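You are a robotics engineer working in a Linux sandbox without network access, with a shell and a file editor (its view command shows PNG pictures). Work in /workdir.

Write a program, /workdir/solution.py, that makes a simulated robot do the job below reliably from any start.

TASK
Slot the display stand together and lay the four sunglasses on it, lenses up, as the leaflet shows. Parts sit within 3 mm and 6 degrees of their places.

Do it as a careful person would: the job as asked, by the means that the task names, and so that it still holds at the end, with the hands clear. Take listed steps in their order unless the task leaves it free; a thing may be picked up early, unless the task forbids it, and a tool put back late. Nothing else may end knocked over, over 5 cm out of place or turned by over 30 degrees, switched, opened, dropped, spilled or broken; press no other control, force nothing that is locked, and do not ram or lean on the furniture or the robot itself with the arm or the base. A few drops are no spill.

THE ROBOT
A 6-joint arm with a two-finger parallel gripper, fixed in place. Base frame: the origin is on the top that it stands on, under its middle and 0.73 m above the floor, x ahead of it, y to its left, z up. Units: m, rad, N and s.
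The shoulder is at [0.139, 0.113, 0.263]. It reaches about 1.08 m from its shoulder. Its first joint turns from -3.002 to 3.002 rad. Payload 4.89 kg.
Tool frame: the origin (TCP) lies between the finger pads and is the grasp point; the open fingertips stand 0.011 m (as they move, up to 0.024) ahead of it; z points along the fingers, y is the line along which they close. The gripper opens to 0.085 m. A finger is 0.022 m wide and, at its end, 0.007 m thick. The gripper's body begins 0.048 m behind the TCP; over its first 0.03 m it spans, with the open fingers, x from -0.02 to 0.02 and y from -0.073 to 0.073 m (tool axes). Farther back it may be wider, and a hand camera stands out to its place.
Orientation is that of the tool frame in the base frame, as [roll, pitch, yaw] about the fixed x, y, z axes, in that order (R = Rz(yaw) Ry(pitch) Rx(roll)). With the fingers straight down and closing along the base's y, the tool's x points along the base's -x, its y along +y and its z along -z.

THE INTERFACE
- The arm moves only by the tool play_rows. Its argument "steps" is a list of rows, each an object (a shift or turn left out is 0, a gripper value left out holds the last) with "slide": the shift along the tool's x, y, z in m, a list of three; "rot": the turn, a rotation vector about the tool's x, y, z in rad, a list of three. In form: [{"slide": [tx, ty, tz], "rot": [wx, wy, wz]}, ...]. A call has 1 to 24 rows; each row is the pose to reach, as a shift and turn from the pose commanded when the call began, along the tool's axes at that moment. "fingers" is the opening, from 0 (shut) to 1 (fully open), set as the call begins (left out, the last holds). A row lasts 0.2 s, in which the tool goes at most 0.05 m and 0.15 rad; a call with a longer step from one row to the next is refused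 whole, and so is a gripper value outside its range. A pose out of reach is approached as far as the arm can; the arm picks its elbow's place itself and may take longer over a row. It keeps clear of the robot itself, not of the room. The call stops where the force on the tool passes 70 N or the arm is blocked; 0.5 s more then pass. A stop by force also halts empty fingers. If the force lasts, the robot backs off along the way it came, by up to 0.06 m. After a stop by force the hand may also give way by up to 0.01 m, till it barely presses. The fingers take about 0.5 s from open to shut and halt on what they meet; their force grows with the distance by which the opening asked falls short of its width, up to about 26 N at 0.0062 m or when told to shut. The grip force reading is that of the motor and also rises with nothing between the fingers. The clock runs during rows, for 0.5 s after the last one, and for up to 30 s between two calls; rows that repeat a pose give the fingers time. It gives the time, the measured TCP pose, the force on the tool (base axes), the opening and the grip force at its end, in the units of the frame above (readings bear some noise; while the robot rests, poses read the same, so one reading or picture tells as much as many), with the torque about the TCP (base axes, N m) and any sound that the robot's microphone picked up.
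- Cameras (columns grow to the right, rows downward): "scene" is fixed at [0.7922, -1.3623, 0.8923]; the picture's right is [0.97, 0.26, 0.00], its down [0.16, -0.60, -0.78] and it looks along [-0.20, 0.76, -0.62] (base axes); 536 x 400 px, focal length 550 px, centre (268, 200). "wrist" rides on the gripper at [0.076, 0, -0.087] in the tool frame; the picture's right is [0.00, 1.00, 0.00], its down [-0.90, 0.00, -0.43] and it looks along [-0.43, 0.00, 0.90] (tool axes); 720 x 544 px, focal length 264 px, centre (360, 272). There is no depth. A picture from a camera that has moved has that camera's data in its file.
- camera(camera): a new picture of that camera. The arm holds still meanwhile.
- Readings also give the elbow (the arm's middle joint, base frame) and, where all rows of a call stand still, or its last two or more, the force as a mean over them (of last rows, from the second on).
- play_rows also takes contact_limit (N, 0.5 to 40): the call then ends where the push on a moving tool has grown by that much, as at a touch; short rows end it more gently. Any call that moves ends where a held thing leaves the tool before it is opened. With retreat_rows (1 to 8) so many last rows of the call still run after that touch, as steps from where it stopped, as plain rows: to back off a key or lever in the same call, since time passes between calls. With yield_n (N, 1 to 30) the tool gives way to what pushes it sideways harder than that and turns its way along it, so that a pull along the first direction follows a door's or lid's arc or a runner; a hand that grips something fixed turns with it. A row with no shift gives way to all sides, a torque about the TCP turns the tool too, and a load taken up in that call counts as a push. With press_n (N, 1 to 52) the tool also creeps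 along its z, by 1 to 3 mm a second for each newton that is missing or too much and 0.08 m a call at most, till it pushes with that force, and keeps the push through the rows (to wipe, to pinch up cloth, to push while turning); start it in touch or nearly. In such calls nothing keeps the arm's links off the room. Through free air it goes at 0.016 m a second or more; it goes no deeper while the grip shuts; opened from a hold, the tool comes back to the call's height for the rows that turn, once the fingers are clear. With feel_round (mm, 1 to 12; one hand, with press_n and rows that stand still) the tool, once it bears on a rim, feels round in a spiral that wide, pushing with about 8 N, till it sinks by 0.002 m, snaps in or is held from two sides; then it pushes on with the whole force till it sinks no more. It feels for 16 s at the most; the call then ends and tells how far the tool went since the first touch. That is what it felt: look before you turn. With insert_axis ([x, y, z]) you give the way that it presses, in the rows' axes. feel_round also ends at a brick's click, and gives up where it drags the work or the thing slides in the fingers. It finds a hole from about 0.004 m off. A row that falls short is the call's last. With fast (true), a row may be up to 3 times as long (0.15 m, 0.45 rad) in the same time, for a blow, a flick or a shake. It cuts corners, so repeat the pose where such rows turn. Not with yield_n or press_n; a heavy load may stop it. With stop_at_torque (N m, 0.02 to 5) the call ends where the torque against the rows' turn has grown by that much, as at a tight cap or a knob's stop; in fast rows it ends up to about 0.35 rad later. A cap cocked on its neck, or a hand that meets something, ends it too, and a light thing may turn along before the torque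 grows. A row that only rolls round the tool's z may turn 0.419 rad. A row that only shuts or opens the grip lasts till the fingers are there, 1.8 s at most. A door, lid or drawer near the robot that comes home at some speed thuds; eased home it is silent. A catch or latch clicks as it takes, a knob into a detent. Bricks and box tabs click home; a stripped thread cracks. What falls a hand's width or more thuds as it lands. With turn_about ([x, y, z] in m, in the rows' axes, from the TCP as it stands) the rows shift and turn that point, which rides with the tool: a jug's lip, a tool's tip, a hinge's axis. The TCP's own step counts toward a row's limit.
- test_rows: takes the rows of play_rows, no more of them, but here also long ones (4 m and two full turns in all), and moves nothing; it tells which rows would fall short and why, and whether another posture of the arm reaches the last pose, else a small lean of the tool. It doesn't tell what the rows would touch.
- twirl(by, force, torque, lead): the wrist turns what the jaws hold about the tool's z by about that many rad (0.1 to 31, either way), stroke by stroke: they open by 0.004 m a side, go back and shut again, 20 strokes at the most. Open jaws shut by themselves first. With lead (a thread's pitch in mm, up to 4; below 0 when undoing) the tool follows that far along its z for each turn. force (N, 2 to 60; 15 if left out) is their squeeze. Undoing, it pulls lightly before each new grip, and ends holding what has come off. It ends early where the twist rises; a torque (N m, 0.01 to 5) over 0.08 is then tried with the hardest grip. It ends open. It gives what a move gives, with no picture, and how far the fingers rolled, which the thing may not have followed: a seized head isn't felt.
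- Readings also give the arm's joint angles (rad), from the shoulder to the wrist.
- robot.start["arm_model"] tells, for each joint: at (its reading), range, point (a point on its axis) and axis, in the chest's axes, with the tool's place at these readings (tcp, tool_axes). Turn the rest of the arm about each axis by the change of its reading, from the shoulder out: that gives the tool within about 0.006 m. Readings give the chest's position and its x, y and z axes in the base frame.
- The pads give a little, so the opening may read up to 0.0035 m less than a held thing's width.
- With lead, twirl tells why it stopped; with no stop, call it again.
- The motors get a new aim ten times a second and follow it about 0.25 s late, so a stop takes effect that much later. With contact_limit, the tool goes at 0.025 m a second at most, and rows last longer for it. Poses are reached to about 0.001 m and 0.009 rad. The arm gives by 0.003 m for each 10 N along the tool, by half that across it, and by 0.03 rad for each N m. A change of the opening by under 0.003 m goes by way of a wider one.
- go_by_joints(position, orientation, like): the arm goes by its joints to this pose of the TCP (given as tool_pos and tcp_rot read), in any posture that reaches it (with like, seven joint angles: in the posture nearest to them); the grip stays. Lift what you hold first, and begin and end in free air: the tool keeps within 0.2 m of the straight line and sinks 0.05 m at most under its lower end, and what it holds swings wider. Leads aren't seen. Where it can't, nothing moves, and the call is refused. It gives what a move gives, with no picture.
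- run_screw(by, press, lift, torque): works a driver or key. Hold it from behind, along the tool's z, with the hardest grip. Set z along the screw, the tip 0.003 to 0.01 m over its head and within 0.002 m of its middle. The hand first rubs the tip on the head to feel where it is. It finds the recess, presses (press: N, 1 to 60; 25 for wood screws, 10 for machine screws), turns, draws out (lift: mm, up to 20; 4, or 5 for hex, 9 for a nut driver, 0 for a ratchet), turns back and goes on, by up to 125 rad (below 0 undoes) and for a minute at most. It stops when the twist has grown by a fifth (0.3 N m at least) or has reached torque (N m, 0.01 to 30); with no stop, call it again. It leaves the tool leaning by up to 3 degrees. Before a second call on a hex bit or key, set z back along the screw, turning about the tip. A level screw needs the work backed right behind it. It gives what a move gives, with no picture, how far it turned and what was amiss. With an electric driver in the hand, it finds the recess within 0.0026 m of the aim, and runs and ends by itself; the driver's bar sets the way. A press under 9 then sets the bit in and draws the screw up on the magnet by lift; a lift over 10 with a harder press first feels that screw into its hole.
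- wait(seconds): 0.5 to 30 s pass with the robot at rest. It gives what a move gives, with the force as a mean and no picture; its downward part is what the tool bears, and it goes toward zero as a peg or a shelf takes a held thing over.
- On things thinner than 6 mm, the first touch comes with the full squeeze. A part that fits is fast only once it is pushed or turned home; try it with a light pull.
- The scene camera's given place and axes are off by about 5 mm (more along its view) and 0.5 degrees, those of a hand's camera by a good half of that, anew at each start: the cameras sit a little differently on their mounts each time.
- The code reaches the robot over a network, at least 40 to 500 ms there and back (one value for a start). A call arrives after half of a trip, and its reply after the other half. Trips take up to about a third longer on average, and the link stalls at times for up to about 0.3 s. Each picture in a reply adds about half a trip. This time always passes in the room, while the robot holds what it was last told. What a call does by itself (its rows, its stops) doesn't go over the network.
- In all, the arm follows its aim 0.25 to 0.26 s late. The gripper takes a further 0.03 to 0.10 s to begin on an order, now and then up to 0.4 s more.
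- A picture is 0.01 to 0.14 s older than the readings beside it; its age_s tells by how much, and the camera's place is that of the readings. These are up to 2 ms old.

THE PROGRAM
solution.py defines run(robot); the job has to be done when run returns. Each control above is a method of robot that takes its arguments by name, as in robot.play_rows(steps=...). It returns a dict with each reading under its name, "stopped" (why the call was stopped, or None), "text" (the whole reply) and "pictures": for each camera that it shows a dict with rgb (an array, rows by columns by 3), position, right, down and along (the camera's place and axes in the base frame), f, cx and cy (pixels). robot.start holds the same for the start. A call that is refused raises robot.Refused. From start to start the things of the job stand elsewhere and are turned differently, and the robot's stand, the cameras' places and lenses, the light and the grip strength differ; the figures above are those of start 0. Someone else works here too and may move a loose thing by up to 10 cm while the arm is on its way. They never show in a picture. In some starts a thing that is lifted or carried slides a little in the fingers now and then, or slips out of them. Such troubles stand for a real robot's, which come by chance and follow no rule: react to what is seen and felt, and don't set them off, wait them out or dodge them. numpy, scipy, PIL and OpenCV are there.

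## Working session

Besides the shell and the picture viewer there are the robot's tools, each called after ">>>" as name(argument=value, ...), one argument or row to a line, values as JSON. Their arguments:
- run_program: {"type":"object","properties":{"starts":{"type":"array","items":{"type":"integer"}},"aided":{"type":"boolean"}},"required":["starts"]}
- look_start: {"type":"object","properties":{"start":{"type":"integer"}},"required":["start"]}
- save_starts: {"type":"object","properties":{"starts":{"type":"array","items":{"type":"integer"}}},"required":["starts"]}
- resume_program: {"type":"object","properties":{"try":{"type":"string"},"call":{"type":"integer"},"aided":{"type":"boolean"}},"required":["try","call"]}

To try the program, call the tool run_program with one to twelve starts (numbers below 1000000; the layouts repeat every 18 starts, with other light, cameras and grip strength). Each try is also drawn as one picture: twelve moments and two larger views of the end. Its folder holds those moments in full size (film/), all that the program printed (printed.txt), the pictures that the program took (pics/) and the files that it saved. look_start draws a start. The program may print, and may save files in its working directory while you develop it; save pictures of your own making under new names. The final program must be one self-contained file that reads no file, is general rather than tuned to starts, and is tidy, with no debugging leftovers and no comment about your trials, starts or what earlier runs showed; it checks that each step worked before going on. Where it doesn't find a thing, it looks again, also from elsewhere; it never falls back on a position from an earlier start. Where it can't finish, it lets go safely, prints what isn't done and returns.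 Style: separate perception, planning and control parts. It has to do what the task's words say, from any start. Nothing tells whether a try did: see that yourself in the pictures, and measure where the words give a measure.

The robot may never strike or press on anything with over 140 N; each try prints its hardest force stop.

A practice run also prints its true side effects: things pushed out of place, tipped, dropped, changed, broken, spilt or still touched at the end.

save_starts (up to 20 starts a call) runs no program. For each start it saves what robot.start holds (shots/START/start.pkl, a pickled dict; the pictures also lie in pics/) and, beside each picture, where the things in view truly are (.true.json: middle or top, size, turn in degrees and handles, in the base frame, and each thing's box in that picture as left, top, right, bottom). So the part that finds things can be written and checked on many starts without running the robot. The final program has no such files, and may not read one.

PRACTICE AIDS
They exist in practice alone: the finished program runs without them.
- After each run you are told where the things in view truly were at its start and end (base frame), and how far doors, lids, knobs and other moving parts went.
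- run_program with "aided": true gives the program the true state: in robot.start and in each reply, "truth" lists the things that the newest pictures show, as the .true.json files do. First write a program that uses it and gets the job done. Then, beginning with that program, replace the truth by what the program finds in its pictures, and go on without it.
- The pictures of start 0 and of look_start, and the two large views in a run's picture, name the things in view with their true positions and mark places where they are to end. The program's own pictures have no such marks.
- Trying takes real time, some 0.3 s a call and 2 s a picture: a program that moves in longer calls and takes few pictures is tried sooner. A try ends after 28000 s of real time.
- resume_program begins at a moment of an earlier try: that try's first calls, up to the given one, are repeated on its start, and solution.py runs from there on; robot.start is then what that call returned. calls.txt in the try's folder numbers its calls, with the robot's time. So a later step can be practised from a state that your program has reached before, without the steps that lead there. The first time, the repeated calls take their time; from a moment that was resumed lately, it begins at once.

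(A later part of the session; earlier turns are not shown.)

```bash
cd /workdir/runs; cat 030*/trace.txt | cut -c1-220 | tail -n +9
```

```text
off (0, 0) 2
    peck 257 1 [ 0.7 -0.2 13.4  2.6  3.9 -5.4] [0.1 0.5 1.1]
clock: 587.5
tool_pos: [0.3151, -0.3665, 0.1516]
tcp_rot: [-3.138, -0.005, 1.612]
force: [-0.4, 0.3, 2.2]
ft_torque: [0.17, 0.02, 0.0]
gripper_width: 0.014
grasp_force: 35.6
joint angles: [-1.267, 0.148, 0.0, 2.253, 2.396, 1.573, 0.262]
elbow: [0.0854, -0.058, 0.6858]
joints allow a turn about the tool's z of: [2.793, -3.316]
chest position: [-0.0001, 0.0001, 0.2631]
chest axes: [[1.0, 0.0, 0.0], [0.0, 1.0, 0.0], [0.0, 0.0, 1.0]]
   r 1.2 [ 1.   0.  13.2] [-0.4  0.3  2.2] [-0.3  0.6 -0.7  2.5  4.7  3.5]
   r 2.0 [ 1.3 -0.7 13.4] [ 0.2 -0.2  2.6] [-0.4  0.5 -0.8 -0.7 -0.3  2.5]
   r 2.8 [ 1.2 -0.7  9.8] [-1.  -0.6 -0.3] [-0.3  0.8 -0.   2.5 -0.3  2.5]
off (-1, -1) 2
    peck 263 1 [-1.6 -1.7 14.   2.6  3.9 -4.4] [ 0.4  0.1 -0.4]
   r 1.2 [-1.2 -1.3 14. ] [-0.2  0.5  0. ] [ 0.1  0.1 -0.   2.5  1.7  2.7]
   r 2.0 [-0.2 -1.9 13.9] [1.5 0.4 2.1] [-0.2  0.5 -0.6 -2.7 -0.3  2.7]
   r 2.8 [-0.9 -1.8 13.3] [0.5 0.3 0.4] [-0.4  0.2 -0.1  0.5  1.7  2.7]
   r 3.6 [-0.7 -1.5 13.3] [ 0.3  0.4 -0.7] [-0.1  0.3 -0.  -0.5  1.7  2.7]
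off (2.5, 1) 2
    peck 270 1 [ 3.1  0.7 14.   2.6  3.9 -4.4] [-0.2  0.8  1.5]
   r 1.2 [ 3.8  0.4 13.9] [ 0.7 -1.   3.4] [ 0.1  0.7 -1.   0.5 -2.3  2.7]
   r 2.0 [ 3.6  0.1 13.9] [ 0.5 -1.   2.8] [-0.2  0.4 -0.8 -0.5 -2.3  2.7]
   r 2.8 [ 2.9  0.9 14. ] [-0.1 -0.5  1.2] [ 0.1  0.  -0.4  2.5  1.7  2.7]
   r 3.6 [ 2.8 -0.4 13.7] [-0.4 -0.9  0.2] [-0.7  0.1 -0.1  3.5 -2.3  2.7]
off (0, 3.5) 2
    peck 277 1 [-0.5  3.4 13.8  1.6  3.9 -4.4] [1.5 0.7 0.2]
   r 1.2 [ 0.6  2.4 13.7] [ 0.7 -0.9  2.3] [-0.6  0.3 -0.7 -2.7 -2.1  2.7]
   r 2.0 [ 1.1  2.5 13.4] [ 1.4 -0.6  2.8] [-0.5  0.5 -0.8 -4.7 -2.1  2.7]
   r 2.8 [ 1.7  2.7 13.4] [2.3 0.3 2.8] [-0.6  0.8 -0.8 -6.7 -0.1  3.7]
   r 3.6 [-0.2  3.9 13.7] [ 0.7 -0.6  0. ] [ 0.3 -0.2  0.   0.5  1.9  2.7]
off (-1.5, -1.5) 2
    peck 284 1 [-1.7 -1.3 13.7  2.6  3.9 -4.4] [-0.7  0.1  0.7]
   r 1.2 [-1.3 -1.8 13.7] [-1.1 -0.8  1.9] [ 0.1  0.4 -0.6  2.5 -2.3  2.7]
   r 2.0 [-0.5 -1.7 13.4] [ 1.  -0.5  2.2] [-0.1  0.3 -0.7 -3.7 -0.3  2.7]
   r 2.8 [ 0.2 -2.5 13.3] [ 1.4 -0.5  2.9] [-0.6  0.6 -0.9 -6.7 -2.3  2.7]
   r 3.6 [-0.1 -2.2 13.1] [ 2.3 -1.6  3. ] [-0.3  0.6 -0.9 -4.7 -2.3  2.7]
off (-1, -1) 1
    peck 291 1 [-0.5 -1.6 13.2  1.6  3.9 -4.4] [-0.3 -0.3  0.5]
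   r 1.2 [ 0.7 -2.2 13.1] [0.6 0.  2.6] [-0.4  1.1 -0.8  0.5 -2.1  3.7]
   r 2.0 [ 1.1 -2.1 13.1] [ 1.6 -0.6  3.2] [-0.6  1.1 -1.  -2.7 -0.1  2.7]
   r 2.8 [ 0.1 -1.2 13.3] [-0.9  0.5  0. ] [ 0.   0.5 -0.   0.5  1.9  2.7]
   r 3.6 [ 0.2 -1.7 13.6] [-0.2  0.3 -0.3] [-0.5  0.9 -0.   2.5  1.9  2.7]
off (2.5, 1) 1
    peck 298 1 [ 2.3  0.6 13.6  2.6  3.9 -4.4] [-0.8 -1.   0.1]
   r 1.2 [ 1.7 -0.4 13.3] [-0.7 -0.7  1.8] [-0.5 -0.3 -0.5  5.5 -3.3  2.7]
   r 2.0 [ 3.3  0.7 13.6] [-0.2 -0.2  0. ] [ 0.2  0.7 -0.   0.5 -0.3  3.7]
   r 2.8 [ 2.2  0.6 13.4] [-0.1 -0.8  0.6] [ 0.1 -0.2 -0.2  2.5 -0.3  3.7]
   r 3.6 [ 3.6 -0.6 13.5] [ 1.7 -0.6  2.3] [-0.8  0.2 -0.7 -4.7 -2.3  2.7]
off (0, 3.5) 1
    peck 305 1 [-0.2  3.4 13.5  2.6  3.9 -4.4] [ 0.1 -0.4  0.2]
   r 1.2 [ 0.5  3.  13.4] [ 1.7 -0.6  2.4] [-0.1 -0.1 -0.7 -2.7 -0.3  3.7]
   r 2.0 [-0.3  3.3 13.5] [ 0.4  0.2 -0.1] [-0.1 -0.2  0.   2.5  1.7  2.7]
   r 2.8 [ 1.2  2.6 13.4] [ 0.9 -1.3  2.4] [ 0.   0.4 -0.7 -4.7 -4.3  2.7]
   r 3.6 [ 1.1  2.5 13.3] [ 0.5 -0.3  1.4] [-0.4  0.5 -0.4 -2.7 -2.3  2.7]
off (-1, -1) 3.5
    peck 312 1 [-0.9 -1.4 13.3  2.6  3.9 -4.4] [-0.3  1.1 -0.5]
   r 1.2 [-0.2 -1.2 13.1] [-0.5  0.   1.6] [ 0.   0.7 -0.5  2.5  1.7  2.7]
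   r 2.0 [-0.5 -1.7 13.1] [ 0.3 -0.6  0.8] [-0.2  0.2 -0.2  0.5 -0.3  2.7]
   r 2.8 [ 0.9 -2.3 13.1] [ 1.4 -1.1  2.6] [-0.5  0.8 -0.8 -4.7 -2.3  3.7]
   r 3.6 [ 0.9 -3.4 12.7] [ 2.  -1.9  2.5] [-1.2  0.8 -0.8 -4.7 -5.3  2.7]
off (2.5, 1) 3.5
    peck 319 1 [ 2.9  1.2 13.4  2.6  3.9 -4.4] [0.  0.3 0.4]
   r 1.2 [ 3.3  1.  13.3] [-0.3 -0.6  2.7] [-0.1  0.8 -0.8  4.5  1.7  2.7]
   r 2.0 [ 3.9  1.1 13.3] [1.  0.  2.5] [ 0.3  0.5 -0.8 -2.7 -0.3  2.7]
   r 2.8 [ 4.3  0.7 13.3] [ 1.5 -0.5  1.8] [ 0.1  0.8 -0.5 -2.7 -2.3  2.7]
   r 3.6 [ 4.7  0.7 13.1] [ 1.4 -1.2  2.3] [ 0.1  0.7 -0.7 -6.7 -2.3  2.7]
    length 0.71,0.66*0.84/117 [-8.4  0.3 -0.  -1.9 -0.   0.2]
    search 0.90,0.87*0.70/113 0.87,0.84*0.71/113 [  3.4   0.   -2.1   0.7 105.6   0.4]
    refine 0.95,0.94*0.83/1162 [ 0.4  0.1 -0.   0.   0.  -0.8]
end calls 325 clock 770.7 cpu 4
```

```bash
cd /workdir; ls; ls tmp tmp/src; wc -l tmp/src/*.py
```

```text
pics
runs
shots
solution.py
start0
tmp
tmp:
_all.py
a.png
arm0.py
arm1.py
arm2.py
b.png
benches.pkl
build.py
cal.pkl
cal0.pkl
collect1.py
crop.py
data.py
dims.py
e1.py
e2.py
e3.py
e4.py
e5.py
e6.py
e7.py
e8.py
ed.py
env.py
fit0.py
lib.py
m1.py
m2.py
m3.py
o1.txt
o2.txt
ov.py
p1.py
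pecks.sh
plan.py
rect.py
s.txt
scenes0.png
scenes1.png
show.py
src
surveys.py
t1.py
t10.py
t11.py
t2.py
t3.py
t4.py
t5.py
t6.py
t7.py
t8.py
t9.py

tmp/src:
a_geometry.py
b_perception.py
c_bench.py
d_planning.py
e_control.py
f_job.py
z_dev.py
  289 tmp/src/a_geometry.py
  330 tmp/src/b_perception.py
  206 tmp/src/c_bench.py
  148 tmp/src/d_planning.py
  382 tmp/src/e_control.py
   30 tmp/src/f_job.py
   85 tmp/src/z_dev.py
 1470 total
```

```bash
cd /workdir/tmp; cat src/a_*.py src/b_*.py
```

```text
"""Slots the display stand together and lays the four sunglasses on it.

Lengths are millimetres, angles radians, and a pose is a 4x4 matrix. The stand's own frame has its origin on the
table under the middle of the base, x towards the lowest step, y across the steps and z up.
"""
import itertools

import cv2
import numpy as np
from scipy.interpolate import CubicSpline
from scipy.spatial.transform import Rotation

inv = np.linalg.inv


# ======================================================================================================================
# Geometry
# ======================================================================================================================

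def frame(x=0.0, y=0.0, z=0.0, roll=0.0, pitch=0.0, yaw=0.0):
    pose = np.eye(4)
    pose[:3, :3] = Rotation.from_euler('xyz', [roll, pitch, yaw]).as_matrix()
    pose[:3, 3] = x, y, z
    return pose


def motion(twist):
    """The pose given by a shift and a rotation vector, or one for each row of them."""
    twist = np.asarray(twist, float)
    pose = np.tile(np.eye(4), (*twist.shape[:-1], 1, 1))
    pose[..., :3, :3] = Rotation.from_rotvec(twist[..., 3:]).as_matrix()
    pose[..., :3, 3] = twist[..., :3]
    return pose


def twist_of(pose):
    return np.r_[pose[:3, 3], Rotation.from_matrix(pose[:3, :3]).as_rotvec()]


def carry(pose, points):
    return points @ pose[:3, :3].T + pose[:3, 3]


def heading(pose):
    return np.arctan2(pose[1, 0], pose[0, 0])


def raised(pose, height):
    return frame(z=height) @ pose


def wrapped(angle, about=0.0):
    return (angle - about + np.pi) % (2 * np.pi) - np.pi + about


def distance(a, b):
    return np.linalg.norm(a[:3, 3] - b[:3, 3])


def box(x, y, z):
    """A box as its lowest and highest corner. A single number stands for a span of that size about zero."""
    return np.array([sorted(s) if np.ndim(s) else (-s / 2, s / 2) for s in (x, y, z)], float).T


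def span(middle, size):
    return middle - size / 2, middle + size / 2


def corners(block):
    return np.array(list(itertools.product(*block.T)))


def ticks(low, high, spacing, margin):
    margin = min(margin, 0.4 * (high - low))
    return np.linspace(low + margin, high - margin, max(2, int((high - low - 2 * margin) / spacing) + 1))


class Solid:
    """Disjoint blocks with disjoint pockets cut into them."""

    def __init__(self, blocks, pockets=()):
        self.blocks = np.array(blocks)
        self.boxes = np.array([*blocks, *pockets])
        self.signs = np.r_[np.ones(len(blocks)), -np.ones(len(pockets))]
        self.bounds = np.array([self.blocks[:, 0].min(0), self.blocks[:, 1].max(0)])

    def contains(self, points):
        points = points[:, None]
        return ((points > self.boxes[:, 0]) & (points < self.boxes[:, 1])).all(2) @ self.signs > 0

    def thickness_between(self, eye, points):
        """How much material lies on the straight way from the eye to each point."""
        rays = points - eye
        bounds = (self.boxes - eye)[None] / np.where(abs(rays) < 1e-9, 1e-9, rays)[:, None, None]
        enter, leave = bounds.min(2).max(2).clip(0, 1), bounds.max(2).min(2).clip(0, 1)
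        return (leave - enter).clip(0) @ self.signs * np.linalg.norm(rays, axis=1)

    def gap_to(self, points):
        """The least distance of the points from the blocks, negative inside."""
        outside = np.maximum(self.blocks[:, 0] - points[:, None], points[:, None] - self.blocks[:, 1])
        return (np.linalg.norm(outside.clip(0), axis=2) + outside.max(2).clip(None, 0)).min()

    def edge_points(self, spacing=3.0):
        """Points on the edges as rows of (place, direction, normal of one face, normal of the other)."""
        rows, unit = [], np.eye(3)
        quadrants = list(itertools.product((-1, 1), repeat=2))
        for block, axis, (i, j) in itertools.product(self.boxes, range(3), itertools.product((0, 1), repeat=2)):
            a, b = (axis + 1) % 3, (axis + 2) % 3
            places = (ticks(*block[:, axis], spacing, 1.5)[:, None] * unit[axis]
                      + block[i, a] * unit[a] + block[j, b] * unit[b])
            filled = np.array([self.contains(places + 0.01 * (s * unit[a] + t * unit[b])) for s, t in quadrants]).T
            for place, around in zip(places, filled):
                if around.sum() == 1:
                    s, t = quadrants[around.argmax()]
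                    rows.append((place, unit[axis], -s * unit[a], -t * unit[b]))
        return np.array(rows)

    def face_points(self, spacing=8.0, margin=2.5):
        """Points on the faces as rows of (place, normal)."""
        rows = []
        for block, axis, side in itertools.product(self.blocks, range(3), (0, 1)):
            normal = np.eye(3)[axis] * (2 * side - 1)
            axes = [[block[side, k]] if k == axis else ticks(*block[:, k], spacing, margin) for k in range(3)]
            places = np.array(list(itertools.product(*axes)))
            bare = self.contains(places - 0.01 * normal) & ~self.contains(places + 0.01 * normal)
            rows += [(place, normal) for place in places[bare]]
        return np.array(rows)

    def surface(self):
        return np.vstack([self.edge_points(5.0)[:, 0], self.face_points()[:, 0]])


class Shape:
    """What a thing looks like: its bodies as (solid, place) pairs, its edges, and patches of known colour."""

    def __init__(self, bodies, edges, patches):
        self.bodies, self.edges, self.patches = bodies, edges, patches

    @classmethod
    def plain(cls, solid, colour):
        return cls([(solid, np.eye(4))], solid.edge_points(), {colour: solid.face_points()})

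    @classmethod
    def join(cls, shapes):
        colours = {colour for shape in shapes for colour in shape.patches}
        return cls([body for shape in shapes for body in shape.bodies], np.vstack([shape.edges for shape in shapes]),
                   {c: np.vstack([shape.patches[c] for shape in shapes if c in shape.patches]) for c in colours})

    def bodies_at(self, pose):
        return [(solid, pose @ place) for solid, place in self.bodies]

    def at(self, pose):
        def moved(rows):
            rows = rows @ pose[:3, :3].T
            rows[:, 0] += pose[:3, 3]
            return rows

        return Shape(self.bodies_at(pose), moved(self.edges),
                     {colour: moved(rows) for colour, rows in self.patches.items()})


# ======================================================================================================================
# The kit
# ======================================================================================================================

STEPS = range(4)
STEP_DEPTH, STEP_RISE, LOWEST_STEP = 63.0, 22.0, 38.0
BASE_TOP, POCKET_FLOOR = 18.0, 4.0
CHEEK_X, CHEEK_Y, POST_X, POST_Y = 10.0, 50.0, -133.1, 72.0
NOTCH_X, TAB_X = 120.5, 91.4


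def step_top(step):
    return LOWEST_STEP + STEP_RISE * step


def base_shape():
    depth = POCKET_FLOOR, BASE_TOP
    grooves = [box(span(CHEEK_X, 257.5), span(side * CHEEK_Y, 6.8), depth) for side in (-1, 1)]
    holes = [box(span(POST_X, 14.8), span(side * POST_Y, 14.8), depth) for side in (-1, 1)]
    return Shape.plain(Solid([box(296, 180, (0, BASE_TOP))], grooves + holes), 'walnut')


def cheek_shape():
    blocks, notches = [], []
    for step in STEPS:
        back, top = STEP_DEPTH * step, step_top(step) - 57
        blocks.append(box((127.9 - back, -128 if step == 3 else 127.9 - back - STEP_DEPTH), 6, (-53, top)))
        blocks.append(box(span(TAB_X - back, 16), 6, (top, top + 5.5)))
        notches.append(box(span(NOTCH_X - back, 6.8), 6, (top - 7, top)))
    return Shape.plain(Solid(blocks, notches), 'birch')


def sign_shape():
    """The sign, as long as its rounded corners make it look from above."""
    solid = Solid([box(188.4, 4, 100)], [box(span(side * POST_Y, 14.8), 4, (-50, -41)) for side in (-1, 1)])
    faces = solid.face_points()
    beside_mirror = (abs(faces[:, 0, 0]) > 66) | (faces[:, 0, 2] > 46)
    return Shape([(solid, np.eye(4))], solid.edge_points(), {'teal': faces[beside_mirror]})


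def glasses_shape(colour):
    """Folded sunglasses at rest on the plane z = 0, lenses up: x along the frame, y from the brow to the nose."""
    lens = np.array([(11, -5), (11.5, 3.2), (15.4, 11.3), (24.8, 15.3), (38.6, 15.6), (51.8, 11.9), (56.8, 0.9),
                     (56.5, -7.5), (52.3, -11.2), (42, -12.6), (28, -12.5), (15.6, -11.3)])
    rim = np.array([(7, -6.1), (8.9, 3.9), (13.7, 13.2), (24.4, 17.5), (38.9, 17.8), (53.2, 13.7), (59.4, 1.5),
                    (60.5, -8.9), (54.2, -16.3), (42.3, -18.3), (27.7, -18.3), (13.4, -16.2)])

    def both_sides(outline, at):
        x, y = CubicSpline(np.arange(13), np.vstack([outline, outline[:1]]), bc_type='periodic')(at).T
        return np.vstack([np.c_[side * x, y, 7.9 - 2.5 * (x / 50) ** 2] for side in (-1, 1)])

    def facing_up(*columns):
        return np.stack([*columns, np.tile((0.0, 0.0, 1.0), (len(columns[0]), 1))], 1)

    around, brow = np.arange(0, 12, 0.25), np.arange(8.25, 11, 0.25)
    places, ahead = (np.vstack([both_sides(lens, around + d), both_sides(rim, brow + d)]) for d in (0, 0.01))
    tangents = (ahead - places) / np.linalg.norm(ahead - places, axis=1, keepdims=True)
    band = both_sides((lens + rim) / 2, np.r_[around[::3], brow]) + (0, 0, 1)
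    glass = both_sides(0.7 * lens + 0.3 * lens.mean(0), around[::4])
    solid = Solid([box(137, (-18, -6), (-11, 4)), box(118, (-6, 17.5), (-9, 4))])
    shape = Shape([(solid, np.eye(4))], facing_up(places, tangents, facing_up(places)[:, 1]),
                  {colour: facing_up(band), 'black': facing_up(glass)})
    return shape.at(frame(z=13, pitch=-0.075))


def rail_shape():
    notches = [box(span(side * CHEEK_Y, 6.8), 6, (-14, -7)) for side in (-1, 1)]
    return Shape.plain(Solid([box(156, 6, 28)], notches), 'teal')


def board_shape():
    slots = [box(span(side * CHEEK_Y, 7), 17, 6) for side in (-1, 1)]
    return Shape.plain(Solid([box(156, 50, 6)], slots), 'birch')


def post_shape():
    return Shape.plain(Solid([box(13.6, 13.6, 145)], [box(4.8, 13.6, (54.5, 72.5))]), 'walnut')


class Kind:
    """A sort of part.

    It waits with its origin at rest_height, is held across a width along the y axis of the grip frame, and sinks by
    joint_depth when it is slotted in. A reversible part looks the same after half a turn about its z axis.
    """

    def __init__(self, name, shape, rest_height=0.0, grip=None, width=0.0, joint_depth=0.0,
                 reversible=False, in_holder=False):
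        self.name, self.shape, self.rest_height = name, shape, rest_height
        self.grip, self.width, self.joint_depth = grip, width, joint_depth
        self.reversible, self.in_holder = reversible, in_holder
        self.points = np.vstack([carry(place, solid.surface()) for solid, place in shape.bodies])


BASE = Kind('base', base_shape())
CHEEK = Kind('cheek', cheek_shape(), 57, frame(-26, 0, 32), 6, 14, in_holder=True)
RAIL = Kind('rail', rail_shape(), 18, frame(z=27), 6, 14, reversible=True, in_holder=True)
BOARD = Kind('board', board_shape(), 15, frame(76, 0, 15.5), 50, 16, reversible=True)
POST = Kind('post', post_shape(), 74.5, frame(z=62, yaw=-np.pi / 2), 14, 14, reversible=True, in_holder=True)
SIGN = Kind('sign', sign_shape(), 54, frame(z=42), 4, 27, reversible=True, in_holder=True)
GLASSES = [Kind(f'{colour} sunglasses', glasses_shape(colour), 0, frame(33, -0.3, 20.5), 35, 10)
           for colour in ('white', 'green', 'purple', 'yellow')]


class Seat:
    """Where a part belongs in the stand's frame, and the seats of the two parts that it is slotted onto."""

    def __init__(self, name, kind, place, supports=()):
        self.name, self.kind, self.place, self.supports = name, kind, place, supports


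def leaflet_seats():
    """All seats, in the order of the leaflet."""
    def across(x, step, height):
        return frame(CHEEK_X + x - STEP_DEPTH * step, 0, step_top(step) + height, yaw=-np.pi / 2)

    sides = ('first', 1), ('second', -1)
    cheeks = [Seat(f'{name} cheek', CHEEK, frame(CHEEK_X, side * CHEEK_Y, 57)) for name, side in sides]
    rails = [Seat(f'rail of step {step + 1}', RAIL, across(NOTCH_X, step, 0), cheeks) for step in STEPS]
    boards = [Seat(f'board of step {step + 1}', BOARD, across(TAB_X, step, 3), cheeks) for step in STEPS]
    posts = [Seat(f'{name} post', POST, frame(POST_X, side * POST_Y, 76.5)) for name, side in sides]
    sign = Seat('sign', SIGN, frame(POST_X, 0, 172, yaw=-np.pi / 2), posts)
    glasses = [Seat(kind.name, kind, across(TAB_X, step, 6)) for step, kind in enumerate(GLASSES)]
    return [*cheeks, *rails, *boards, *posts, sign, *glasses]


SEATS = leaflet_seats()
KINDS = list(dict.fromkeys(seat.kind for seat in SEATS))


# ======================================================================================================================
# Perception
# ======================================================================================================================

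NOMINAL_MOUNT = np.array([[0, -0.9028, -0.43, 76.4], [1, 0, 0, 0], [0, -0.43, 0.9028, -87.8], [0, 0, 0, 1]])
GAMMA, DIRECTIONS = 2.2, 12

# Ranges of log(red / green), log(blue / green) and log brightness, all relative to the grey table.
COLOURS = {
    'walnut': ((0.15, 0.38), (-0.33, -0.04), (-1.1, 0.0)),
    'birch': ((-0.06, 0.2), (-0.45, -0.12), (-0.4, 1.2)),
    'teal': ((-1.1, -0.22), (-0.1, 0.12), (-1.3, 0.5)),
    'black': ((-0.25, 0.3), (-0.2, 0.3), (-3.0, -0.7)),
    'white': ((-0.06, 0.06), (-0.06, 0.06), (0.25, 1.5)),
    'green': ((-1.2, -0.3), (-0.7, -0.2), (-0.6, 0.6)),
    'purple': ((0.1, 0.6), (0.3, 1.1), (-0.6, 0.7)),
    'yellow': ((-0.02, 0.36), (-2.0, -0.52), (-0.5, 1.2)),
}


def finger_reach(opening):
    """How far the fingertips stand ahead of the tool's origin."""
    return np.sqrt(57.5 ** 2 - (opening / 2 - 5.7) ** 2) - 33.0


def hand_solid(opening):
    tip, half = finger_reach(opening), opening / 2
    blocks = [box(40, 2 * max(67, half + 32), (tip - 102, tip - 66)), box(76, 90, (tip - 220, tip - 102)),
              box((38, 100), 50, (-130, -70))]
    for side in (-1, 1):
        for width, inner, outer, low, high in ((22, 0, 7.5, 0, 13), (22, 0, 12.5, 13, 28), (24, 0, 13.5, 28, 37),
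                                               (32, 0, 24, 37, 44), (34, 0, 32, 44, 54), (38, 0, 38, 54, 66)):
            blocks.append(box(width, (side * (half + inner), side * (half + outer)), (tip - high, tip - low)))
    return Solid(blocks)


class Camera:
    """What is learnt about the wrist camera on the job: how it sits on its mount, and its colour cast."""

    def __init__(self):
        self.correction = np.eye(4)
        self.cast = np.zeros(2)


class View:
    """One wrist picture, with the maps that shapes are matched against."""

    def __init__(self, picture, opening, camera):
        self.camera = camera
        self.focal = picture['f']
        self.centre = np.array([picture['cx'], picture['cy']]) - 0.5
        self.reported = np.eye(4)
        axes = np.array([picture[name] for name in ('right', 'down', 'along')]).T
        self.reported[:3, :3] = Rotation.from_matrix(axes).as_matrix()
        self.reported[:3, 3] = 1000 * np.array(picture['position'])
        self.tool = self.reported @ inv(NOMINAL_MOUNT)
        self.hand = hand_solid(opening)
        self.image = np.asarray(picture['rgb'], np.float32)
        self.light = (self.image / 255) ** GAMMA
        logs = np.log(cv2.GaussianBlur(self.image, (0, 0), 0.8) + 16)
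        self.chroma = logs[..., ::2] - logs[..., 1:2]
        self.brightness = logs.max(2) - np.median(logs[:len(logs) // 2].max(2))
        self._trace_edges(logs)
        self._maps = {}

    def _trace_edges(self, logs):
        slope_x, slope_y = (cv2.Sobel(logs, cv2.CV_32F, *order) / 8 for order in ((1, 0), (0, 1)))
        noise = np.median(np.hypot(slope_x, slope_y).max(2))
        threshold = 1000 * max(0.02, 3.5 * noise)
        edges = cv2.Canny((1000 * slope_x).astype(np.int16), (1000 * slope_y).astype(np.int16), 0.6 * threshold,
                          threshold, L2gradient=True)
        doubled = np.angle(((slope_x + 1j * slope_y) ** 2).sum(2))
        elsewhere = [(edges == 0) | (abs(wrapped(doubled - 2 * np.pi * k / DIRECTIONS)) > 0.6) for k in range(DIRECTIONS)]
        self.edge_distance = np.array([cv2.distanceTransform(mask.astype(np.uint8), cv2.DIST_L2, 5).clip(0, 99)
                                       for mask in elsewhere], np.float16)

    @property
    def pose(self):
        return self.reported @ self.camera.correction

    def pixels(self, seen):
        """The pixels of points given in the camera's frame."""
        return seen[..., :2] / np.maximum(seen[..., 2:], 1.0) * self.focal + self.centre

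    def project(self, points):
        return self.pixels(carry(inv(self.pose), points))

    def free_area(self):
        """Where the picture shows neither its own border nor the hand."""
        if 'free' not in self._maps:
            free = np.zeros(self.image.shape[:2], np.uint8)
            free[4:-4, 4:-4] = 1
            for block in self.hand.blocks:
                seen = carry(inv(self.pose) @ self.tool, corners(block))
                if seen[:, 2].min() > 5:
                    cv2.fillConvexPoly(free, cv2.convexHull(self.pixels(seen).astype(np.int32)), 0)
            self._maps['free'] = cv2.erode(free, np.ones((3, 3), np.uint8)) > 0
        return self._maps['free']

    def index(self, pixels):
        rows, columns = self.image.shape[:2]
        whole = (pixels + 0.5).astype(np.int32)
        return whole[..., 1].clip(0, rows - 1), whole[..., 0].clip(0, columns - 1)

    def visible(self, points, bodies):
        """Which points show in the picture, given the (solid, pose) pairs that may hide them."""
        shown = self.free_area()[self.index(self.project(points))]
        for solid, pose in bodies:
            local = inv(pose)
            shown[shown] = solid.thickness_between(carry(local, self.pose[:3, 3]), carry(local, points[shown])) < 0.3
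        return shown

    def colour_match(self, colour, slack=0):
        """For each pixel, how well one within so many pixels of it fits a named colour, from 0 to 1."""
        if (colour, slack) not in self._maps:
            if slack:
                match = cv2.dilate(self.colour_match(colour), np.ones((2 * slack + 1,) * 2, np.uint8))
            else:
                features = np.dstack([self.chroma - self.camera.cast, self.brightness])
                low, high = np.array(COLOURS[colour]).T
                excess = np.maximum(low - features, features - high).clip(0) / (0.05, 0.05, 0.15)
                match = np.exp(-0.5 * (excess ** 2).sum(2)).astype(np.float32)
            self._maps[colour, slack] = match
        return self._maps[colour, slack]

    def nearest_edges(self, pixels, normals, reach):
        """Searches along the normals; gives the offset of the best colour step and its strength.

        Steps are located in linear light, where blur spreads them evenly to both sides.
        """
        offsets = np.arange(-reach - 1, reach + 1.01, 0.25)
        profile = 0
        for aside in (-1, 0, 1):
            line = (pixels + aside * normals[:, ::-1] * (1, -1))[:, None] + normals[:, None] * offsets[:, None]
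            profile = profile + cv2.remap(self.light, line.astype(np.float32), None, cv2.INTER_CUBIC).clip(0) / 3
        slope, strength = (np.linalg.norm(p[:, 4:] - p[:, :-4], axis=2) for p in (profile, 255 * profile ** (1 / GAMMA)))
        before, at, after, offsets = slope[:, :-2], slope[:, 1:-1], slope[:, 2:], offsets[3:-3]
        peaks = np.where((at >= before) & (at > after), strength[:, 1:-1], 0)
        best = np.arange(len(pixels)), (np.sqrt(peaks) * np.exp(-0.5 * (offsets / reach) ** 2)).argmax(1)
        fraction = 0.5 * (before - after)[best] / np.minimum((before - 2 * at + after)[best], -1e-9)
        return offsets[best[1]] + 0.25 * fraction.clip(-1, 1), peaks[best]


def learn_colour_cast(view, area):
    """The commonest tint within an area of the grey table is the camera's cast."""
    (x0, y0), (x1, y1) = area
    points = np.array(list(itertools.product(np.arange(x0, x1, 5), np.arange(y0, y1, 5), [0])))
    tints = view.chroma[view.index(view.project(points[view.visible(points, [])]))]
    crowd = (np.linalg.norm(tints[::20, None] - tints, axis=2) < 0.04).sum(1)
    view.camera.cast = tints[np.linalg.norm(tints - tints[::20][crowd.argmax()], axis=1) < 0.06].mean(0)


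class EdgeMatches:
    """The visible edge points of a posed shape, each paired with an edge in one picture."""

    def __init__(self, view, shape, pose, others, reach):
        self.view = view
        bodies = shape.bodies_at(pose) + list(others)
        points, tangents = shape.edges[:, 0], shape.edges[:, 1]
        shown = view.visible(carry(pose, points), bodies)
        pixels = view.project(carry(pose, points))
        along = view.project(carry(pose, points + 0.1 * tangents)) - pixels
        length = np.linalg.norm(along, axis=1)
        shown &= length > 0.015
        direction = abs(tangents[shown]).argmax(1)
        shares = np.bincount(direction)[direction] ** -0.5
        self.visible, self.all_shares = shown.sum(), shares.sum()
        points, pixels = points[shown], pixels[shown]
        normals = along[shown, ::-1] * (1, -1) / length[shown, None]
        offsets, strength = view.nearest_edges(pixels, normals, reach) if shown.any() else np.zeros((2, 0))
        found = strength > 5
        self.points, self.normals, self.shares = points[found], normals[found], shares[found]
        self.targets = (pixels + normals * offsets[:, None])[found]
        self.crispness = (strength[found] / 25).clip(0, 1)
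        self.weights = self.crispness * (length[shown][found] * 10).clip(0, 1)

    def residuals(self, pose):
        """Pixel errors, and their derivatives by a twist of the body and by one of the camera."""
        relative = inv(self.view.pose) @ pose
        seen = carry(relative, self.points)
        errors = ((self.view.pixels(seen) - self.targets) * self.normals).sum(1)
        depth = seen[:, 2:]
        pull = np.c_[self.normals, -(self.normals * seen[:, :2]).sum(1, keepdims=True) / depth]
        pull *= self.view.focal / depth
        local = pull @ relative[:3, :3]
        return errors, np.c_[local, np.cross(self.points, local)], -np.c_[pull, np.cross(seen, pull)]


class Fit:
    """A measured pose, with the shares of its edges that are found, that are crisp, and of patches that match."""

    def __init__(self, pose, support, crispness, tint, visible):
        self.pose, self.support, self.tint, self.visible = pose, support, tint, visible
        self.outline = (support + crispness) / 2
        self.score = self.outline * tint if visible >= 25 else 0.0

    def good(self, least_outline):
        return self.outline > least_outline and self.score > 0.3


def tint_share(shape, pose, views, others):
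    """The share of the visible patches that have the right colour, for the colour that does worst."""
    placed, shares = shape.at(pose), []
    for colour, rows in placed.patches.items():
        matches = []
        for view in views:
            sight = view.pose[:3, 3] - rows[:, 0]
            points = rows[(sight * rows[:, 1]).sum(1) > 0.25 * np.linalg.norm(sight, axis=1), 0]
            points = points[view.visible(points, placed.bodies + list(others))]
            matches += list(view.colour_match(colour)[view.index(view.project(points))])
        shares.append((sum(matches) + 0.5) / (len(matches) + 1))
    return min(shares)


def refine(shape, guess, views, freedom, others=(), reaches=(3, 2, 1.5), calibrate=False):
    """Fits a shape to the edges in the views.

    The freedom tells how far the pose may be expected to lie from the guess along and about each of its axes.
    With calibrate, the way the camera sits on its mount is fitted too.
    """
    pose, camera = guess, views[0].camera
    mount_freedom = np.repeat((5.0, 0.01), 3) if calibrate else np.zeros(6)
    prior = 1 / np.maximum(np.r_[freedom, mount_freedom], 1e-7) ** 2
    for reach in reaches:
        matches = [EdgeMatches(view, shape, pose, others, reach) for view in views]
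        weights = np.concatenate([match.weights for match in matches])
        for _ in range(5):
            errors, by_body, by_camera = map(np.concatenate, zip(*(match.residuals(pose) for match in matches)))
            jacobian = np.c_[by_body, by_camera]
            weighted = jacobian.T * weights / (1 + (errors / (0.3 * reach)) ** 2)
            offset = np.r_[twist_of(inv(guess) @ pose), twist_of(camera.correction) * calibrate]
            step = -np.linalg.solve(weighted @ jacobian + np.diag(prior), weighted @ errors + prior * offset)
            pose = pose @ motion(step[:6])
            camera.correction = camera.correction @ motion(step[6:] * calibrate)
    shares = np.concatenate([match.shares for match in matches]) * (abs(errors) < 1)
    shares /= max(sum(match.all_shares for match in matches), 1)
    return Fit(pose, shares.sum(), shares @ np.concatenate([match.crispness for match in matches]),
               tint_share(shape, pose, views, others), sum(match.visible for match in matches))


def refine_lengthwise(shape, guess, views, freedom, others):
    """Fits a shape of which little shows where it lies along x, as when a plate is seen edge-on."""
    fits = [refine(shape, guess @ frame(x), views, freedom, others, (4, 2, 1.5)) for x in np.arange(-18, 19, 1.5)]
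    return max(fits, key=lambda fit: fit.score - 0.04 * np.log1p(distance(fit.pose, guess) / 1.5))


def thinned(rows, count):
    return rows[np.random.default_rng(0).permutation(len(rows))[:count]].astype(np.float32)


def seen_from(view, poses, rows):
    """Rows of a point and some directions, in the camera's frame, for each of many poses."""
    relative = (inv(view.pose) @ poses).astype(np.float32)
    turned = [rows[:, k] @ relative[:, :3, :3].transpose(0, 2, 1) for k in range(rows.shape[1])]
    turned[0] += relative[:, None, :3, 3]
    return turned


def facing(points, normals):
    return (points * normals).sum(2) < 0


def colour_scores(shape, poses, views, tolerance):
    """For each pose, about what share of the patches fall on their colour."""
    scores = np.ones(len(poses))
    for colour, rows in shape.patches.items():
        upward = rows[:, 1] @ poses[0, 2, :3]
        rows = np.vstack([thinned(rows[upward > 0.5], 14), thinned(rows[abs(upward) <= 0.5], 14)])
        total, count = 0.0, 2.0
        for view in views:
            points, normals = seen_from(view, poses, rows)
            index = view.index(view.pixels(points))
            shown = view.free_area()[index] & facing(points, normals)
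            slack = int(0.5 * tolerance * view.focal / max(np.median(points[:, 0, 2]), 80) + 0.5)
            total, count = total + (view.colour_match(colour, slack)[index] * shown).sum(1), count + shown.sum(1)
        scores = np.minimum(scores, total / count)
    return scores


def edge_scores(shape, poses, views, tolerance):
    """For each pose, about what share of the edges fall near an edge that runs their way."""
    direction = abs(shape.edges[:, 1]).argmax(1)
    rows = np.vstack([thinned(shape.edges[direction == k], 40) for k in range(3)])
    total, count = 0.0, 20.0
    for view in views:
        points, tangents, *normals = seen_from(view, poses, rows)
        index = view.index(view.pixels(points))
        shown = view.free_area()[index] & (facing(points, normals[0]) | facing(points, normals[1]))
        along = tangents[..., :2] * points[..., 2:] - points[..., :2] * tangents[..., 2:]
        direction = np.rint(np.arctan2(-along[..., 0], along[..., 1]) * DIRECTIONS / np.pi).astype(int) % DIRECTIONS
        slack = 0.7 + 0.5 * tolerance * view.focal / np.maximum(points[..., 2], 40)
        near = np.exp(-0.5 * (view.edge_distance[(direction, *index)] / slack) ** 2)
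        total, count = total + (near * shown).sum(1), count + shown.sum(1)
    return total / count


def best_poses(shape, guess, views, extent, tolerance, count):
    """The best distinct poses on a grid about the guess, whose cells move the shape by about the tolerance."""
    points = shape.edges[:, 0]
    levers = [np.linalg.norm(np.delete(points, axis, 1), axis=1).max() for axis in range(3)]
    cell = tolerance / np.r_[1, 1, 1, np.maximum(levers, 40) * 0.7]
    axes = [np.linspace(-size, size, 2 * int(np.ceil(size / step)) + 1) for size, step in zip(extent, cell)]
    twists = np.stack(np.meshgrid(*axes), -1).reshape(-1, 6)

    def scored(function, twists):
        chunks = np.array_split(twists, len(twists) // 4000 + 1)
        return np.concatenate([function(shape, guess @ motion(chunk), views, tolerance) for chunk in chunks])

    scores = scored(colour_scores, twists)
    keep = np.argsort(-scores)[:max((scores > 0.5).sum(), 2000)]
    twists, scores = twists[keep], np.sqrt(scores[keep]) * scored(edge_scores, twists[keep])
    found = []
    while len(found) < count and scores.max() > 0:
        best = twists[scores.argmax()]
        found.append(guess @ motion(best))
        scores[(abs(twists - best) < 2.5 * cell).all(1)] = 0
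    return found, cell * (np.array(extent) > 0)


def search(shape, guess, views, extent, others=(), count=2, freedom=None):
    """Fits of a shape within an extent along and about the axes of a guess, the best first."""
    extent = np.array(extent, float)
    tolerance = np.clip(extent[:3].max() / 6, 1.2, 7)
    poses, cell = best_poses(shape, guess, views, extent, tolerance, count)
    if tolerance > 2:
        poses = [closer for pose in poses for closer in best_poses(shape, pose, views, 1.2 * cell, tolerance / 3.5, 2)[0]]
    fits = [refine(shape, pose, views, extent if freedom is None else freedom, others) for pose in poses]
    return sorted(fits, key=lambda fit: -fit.score)
```

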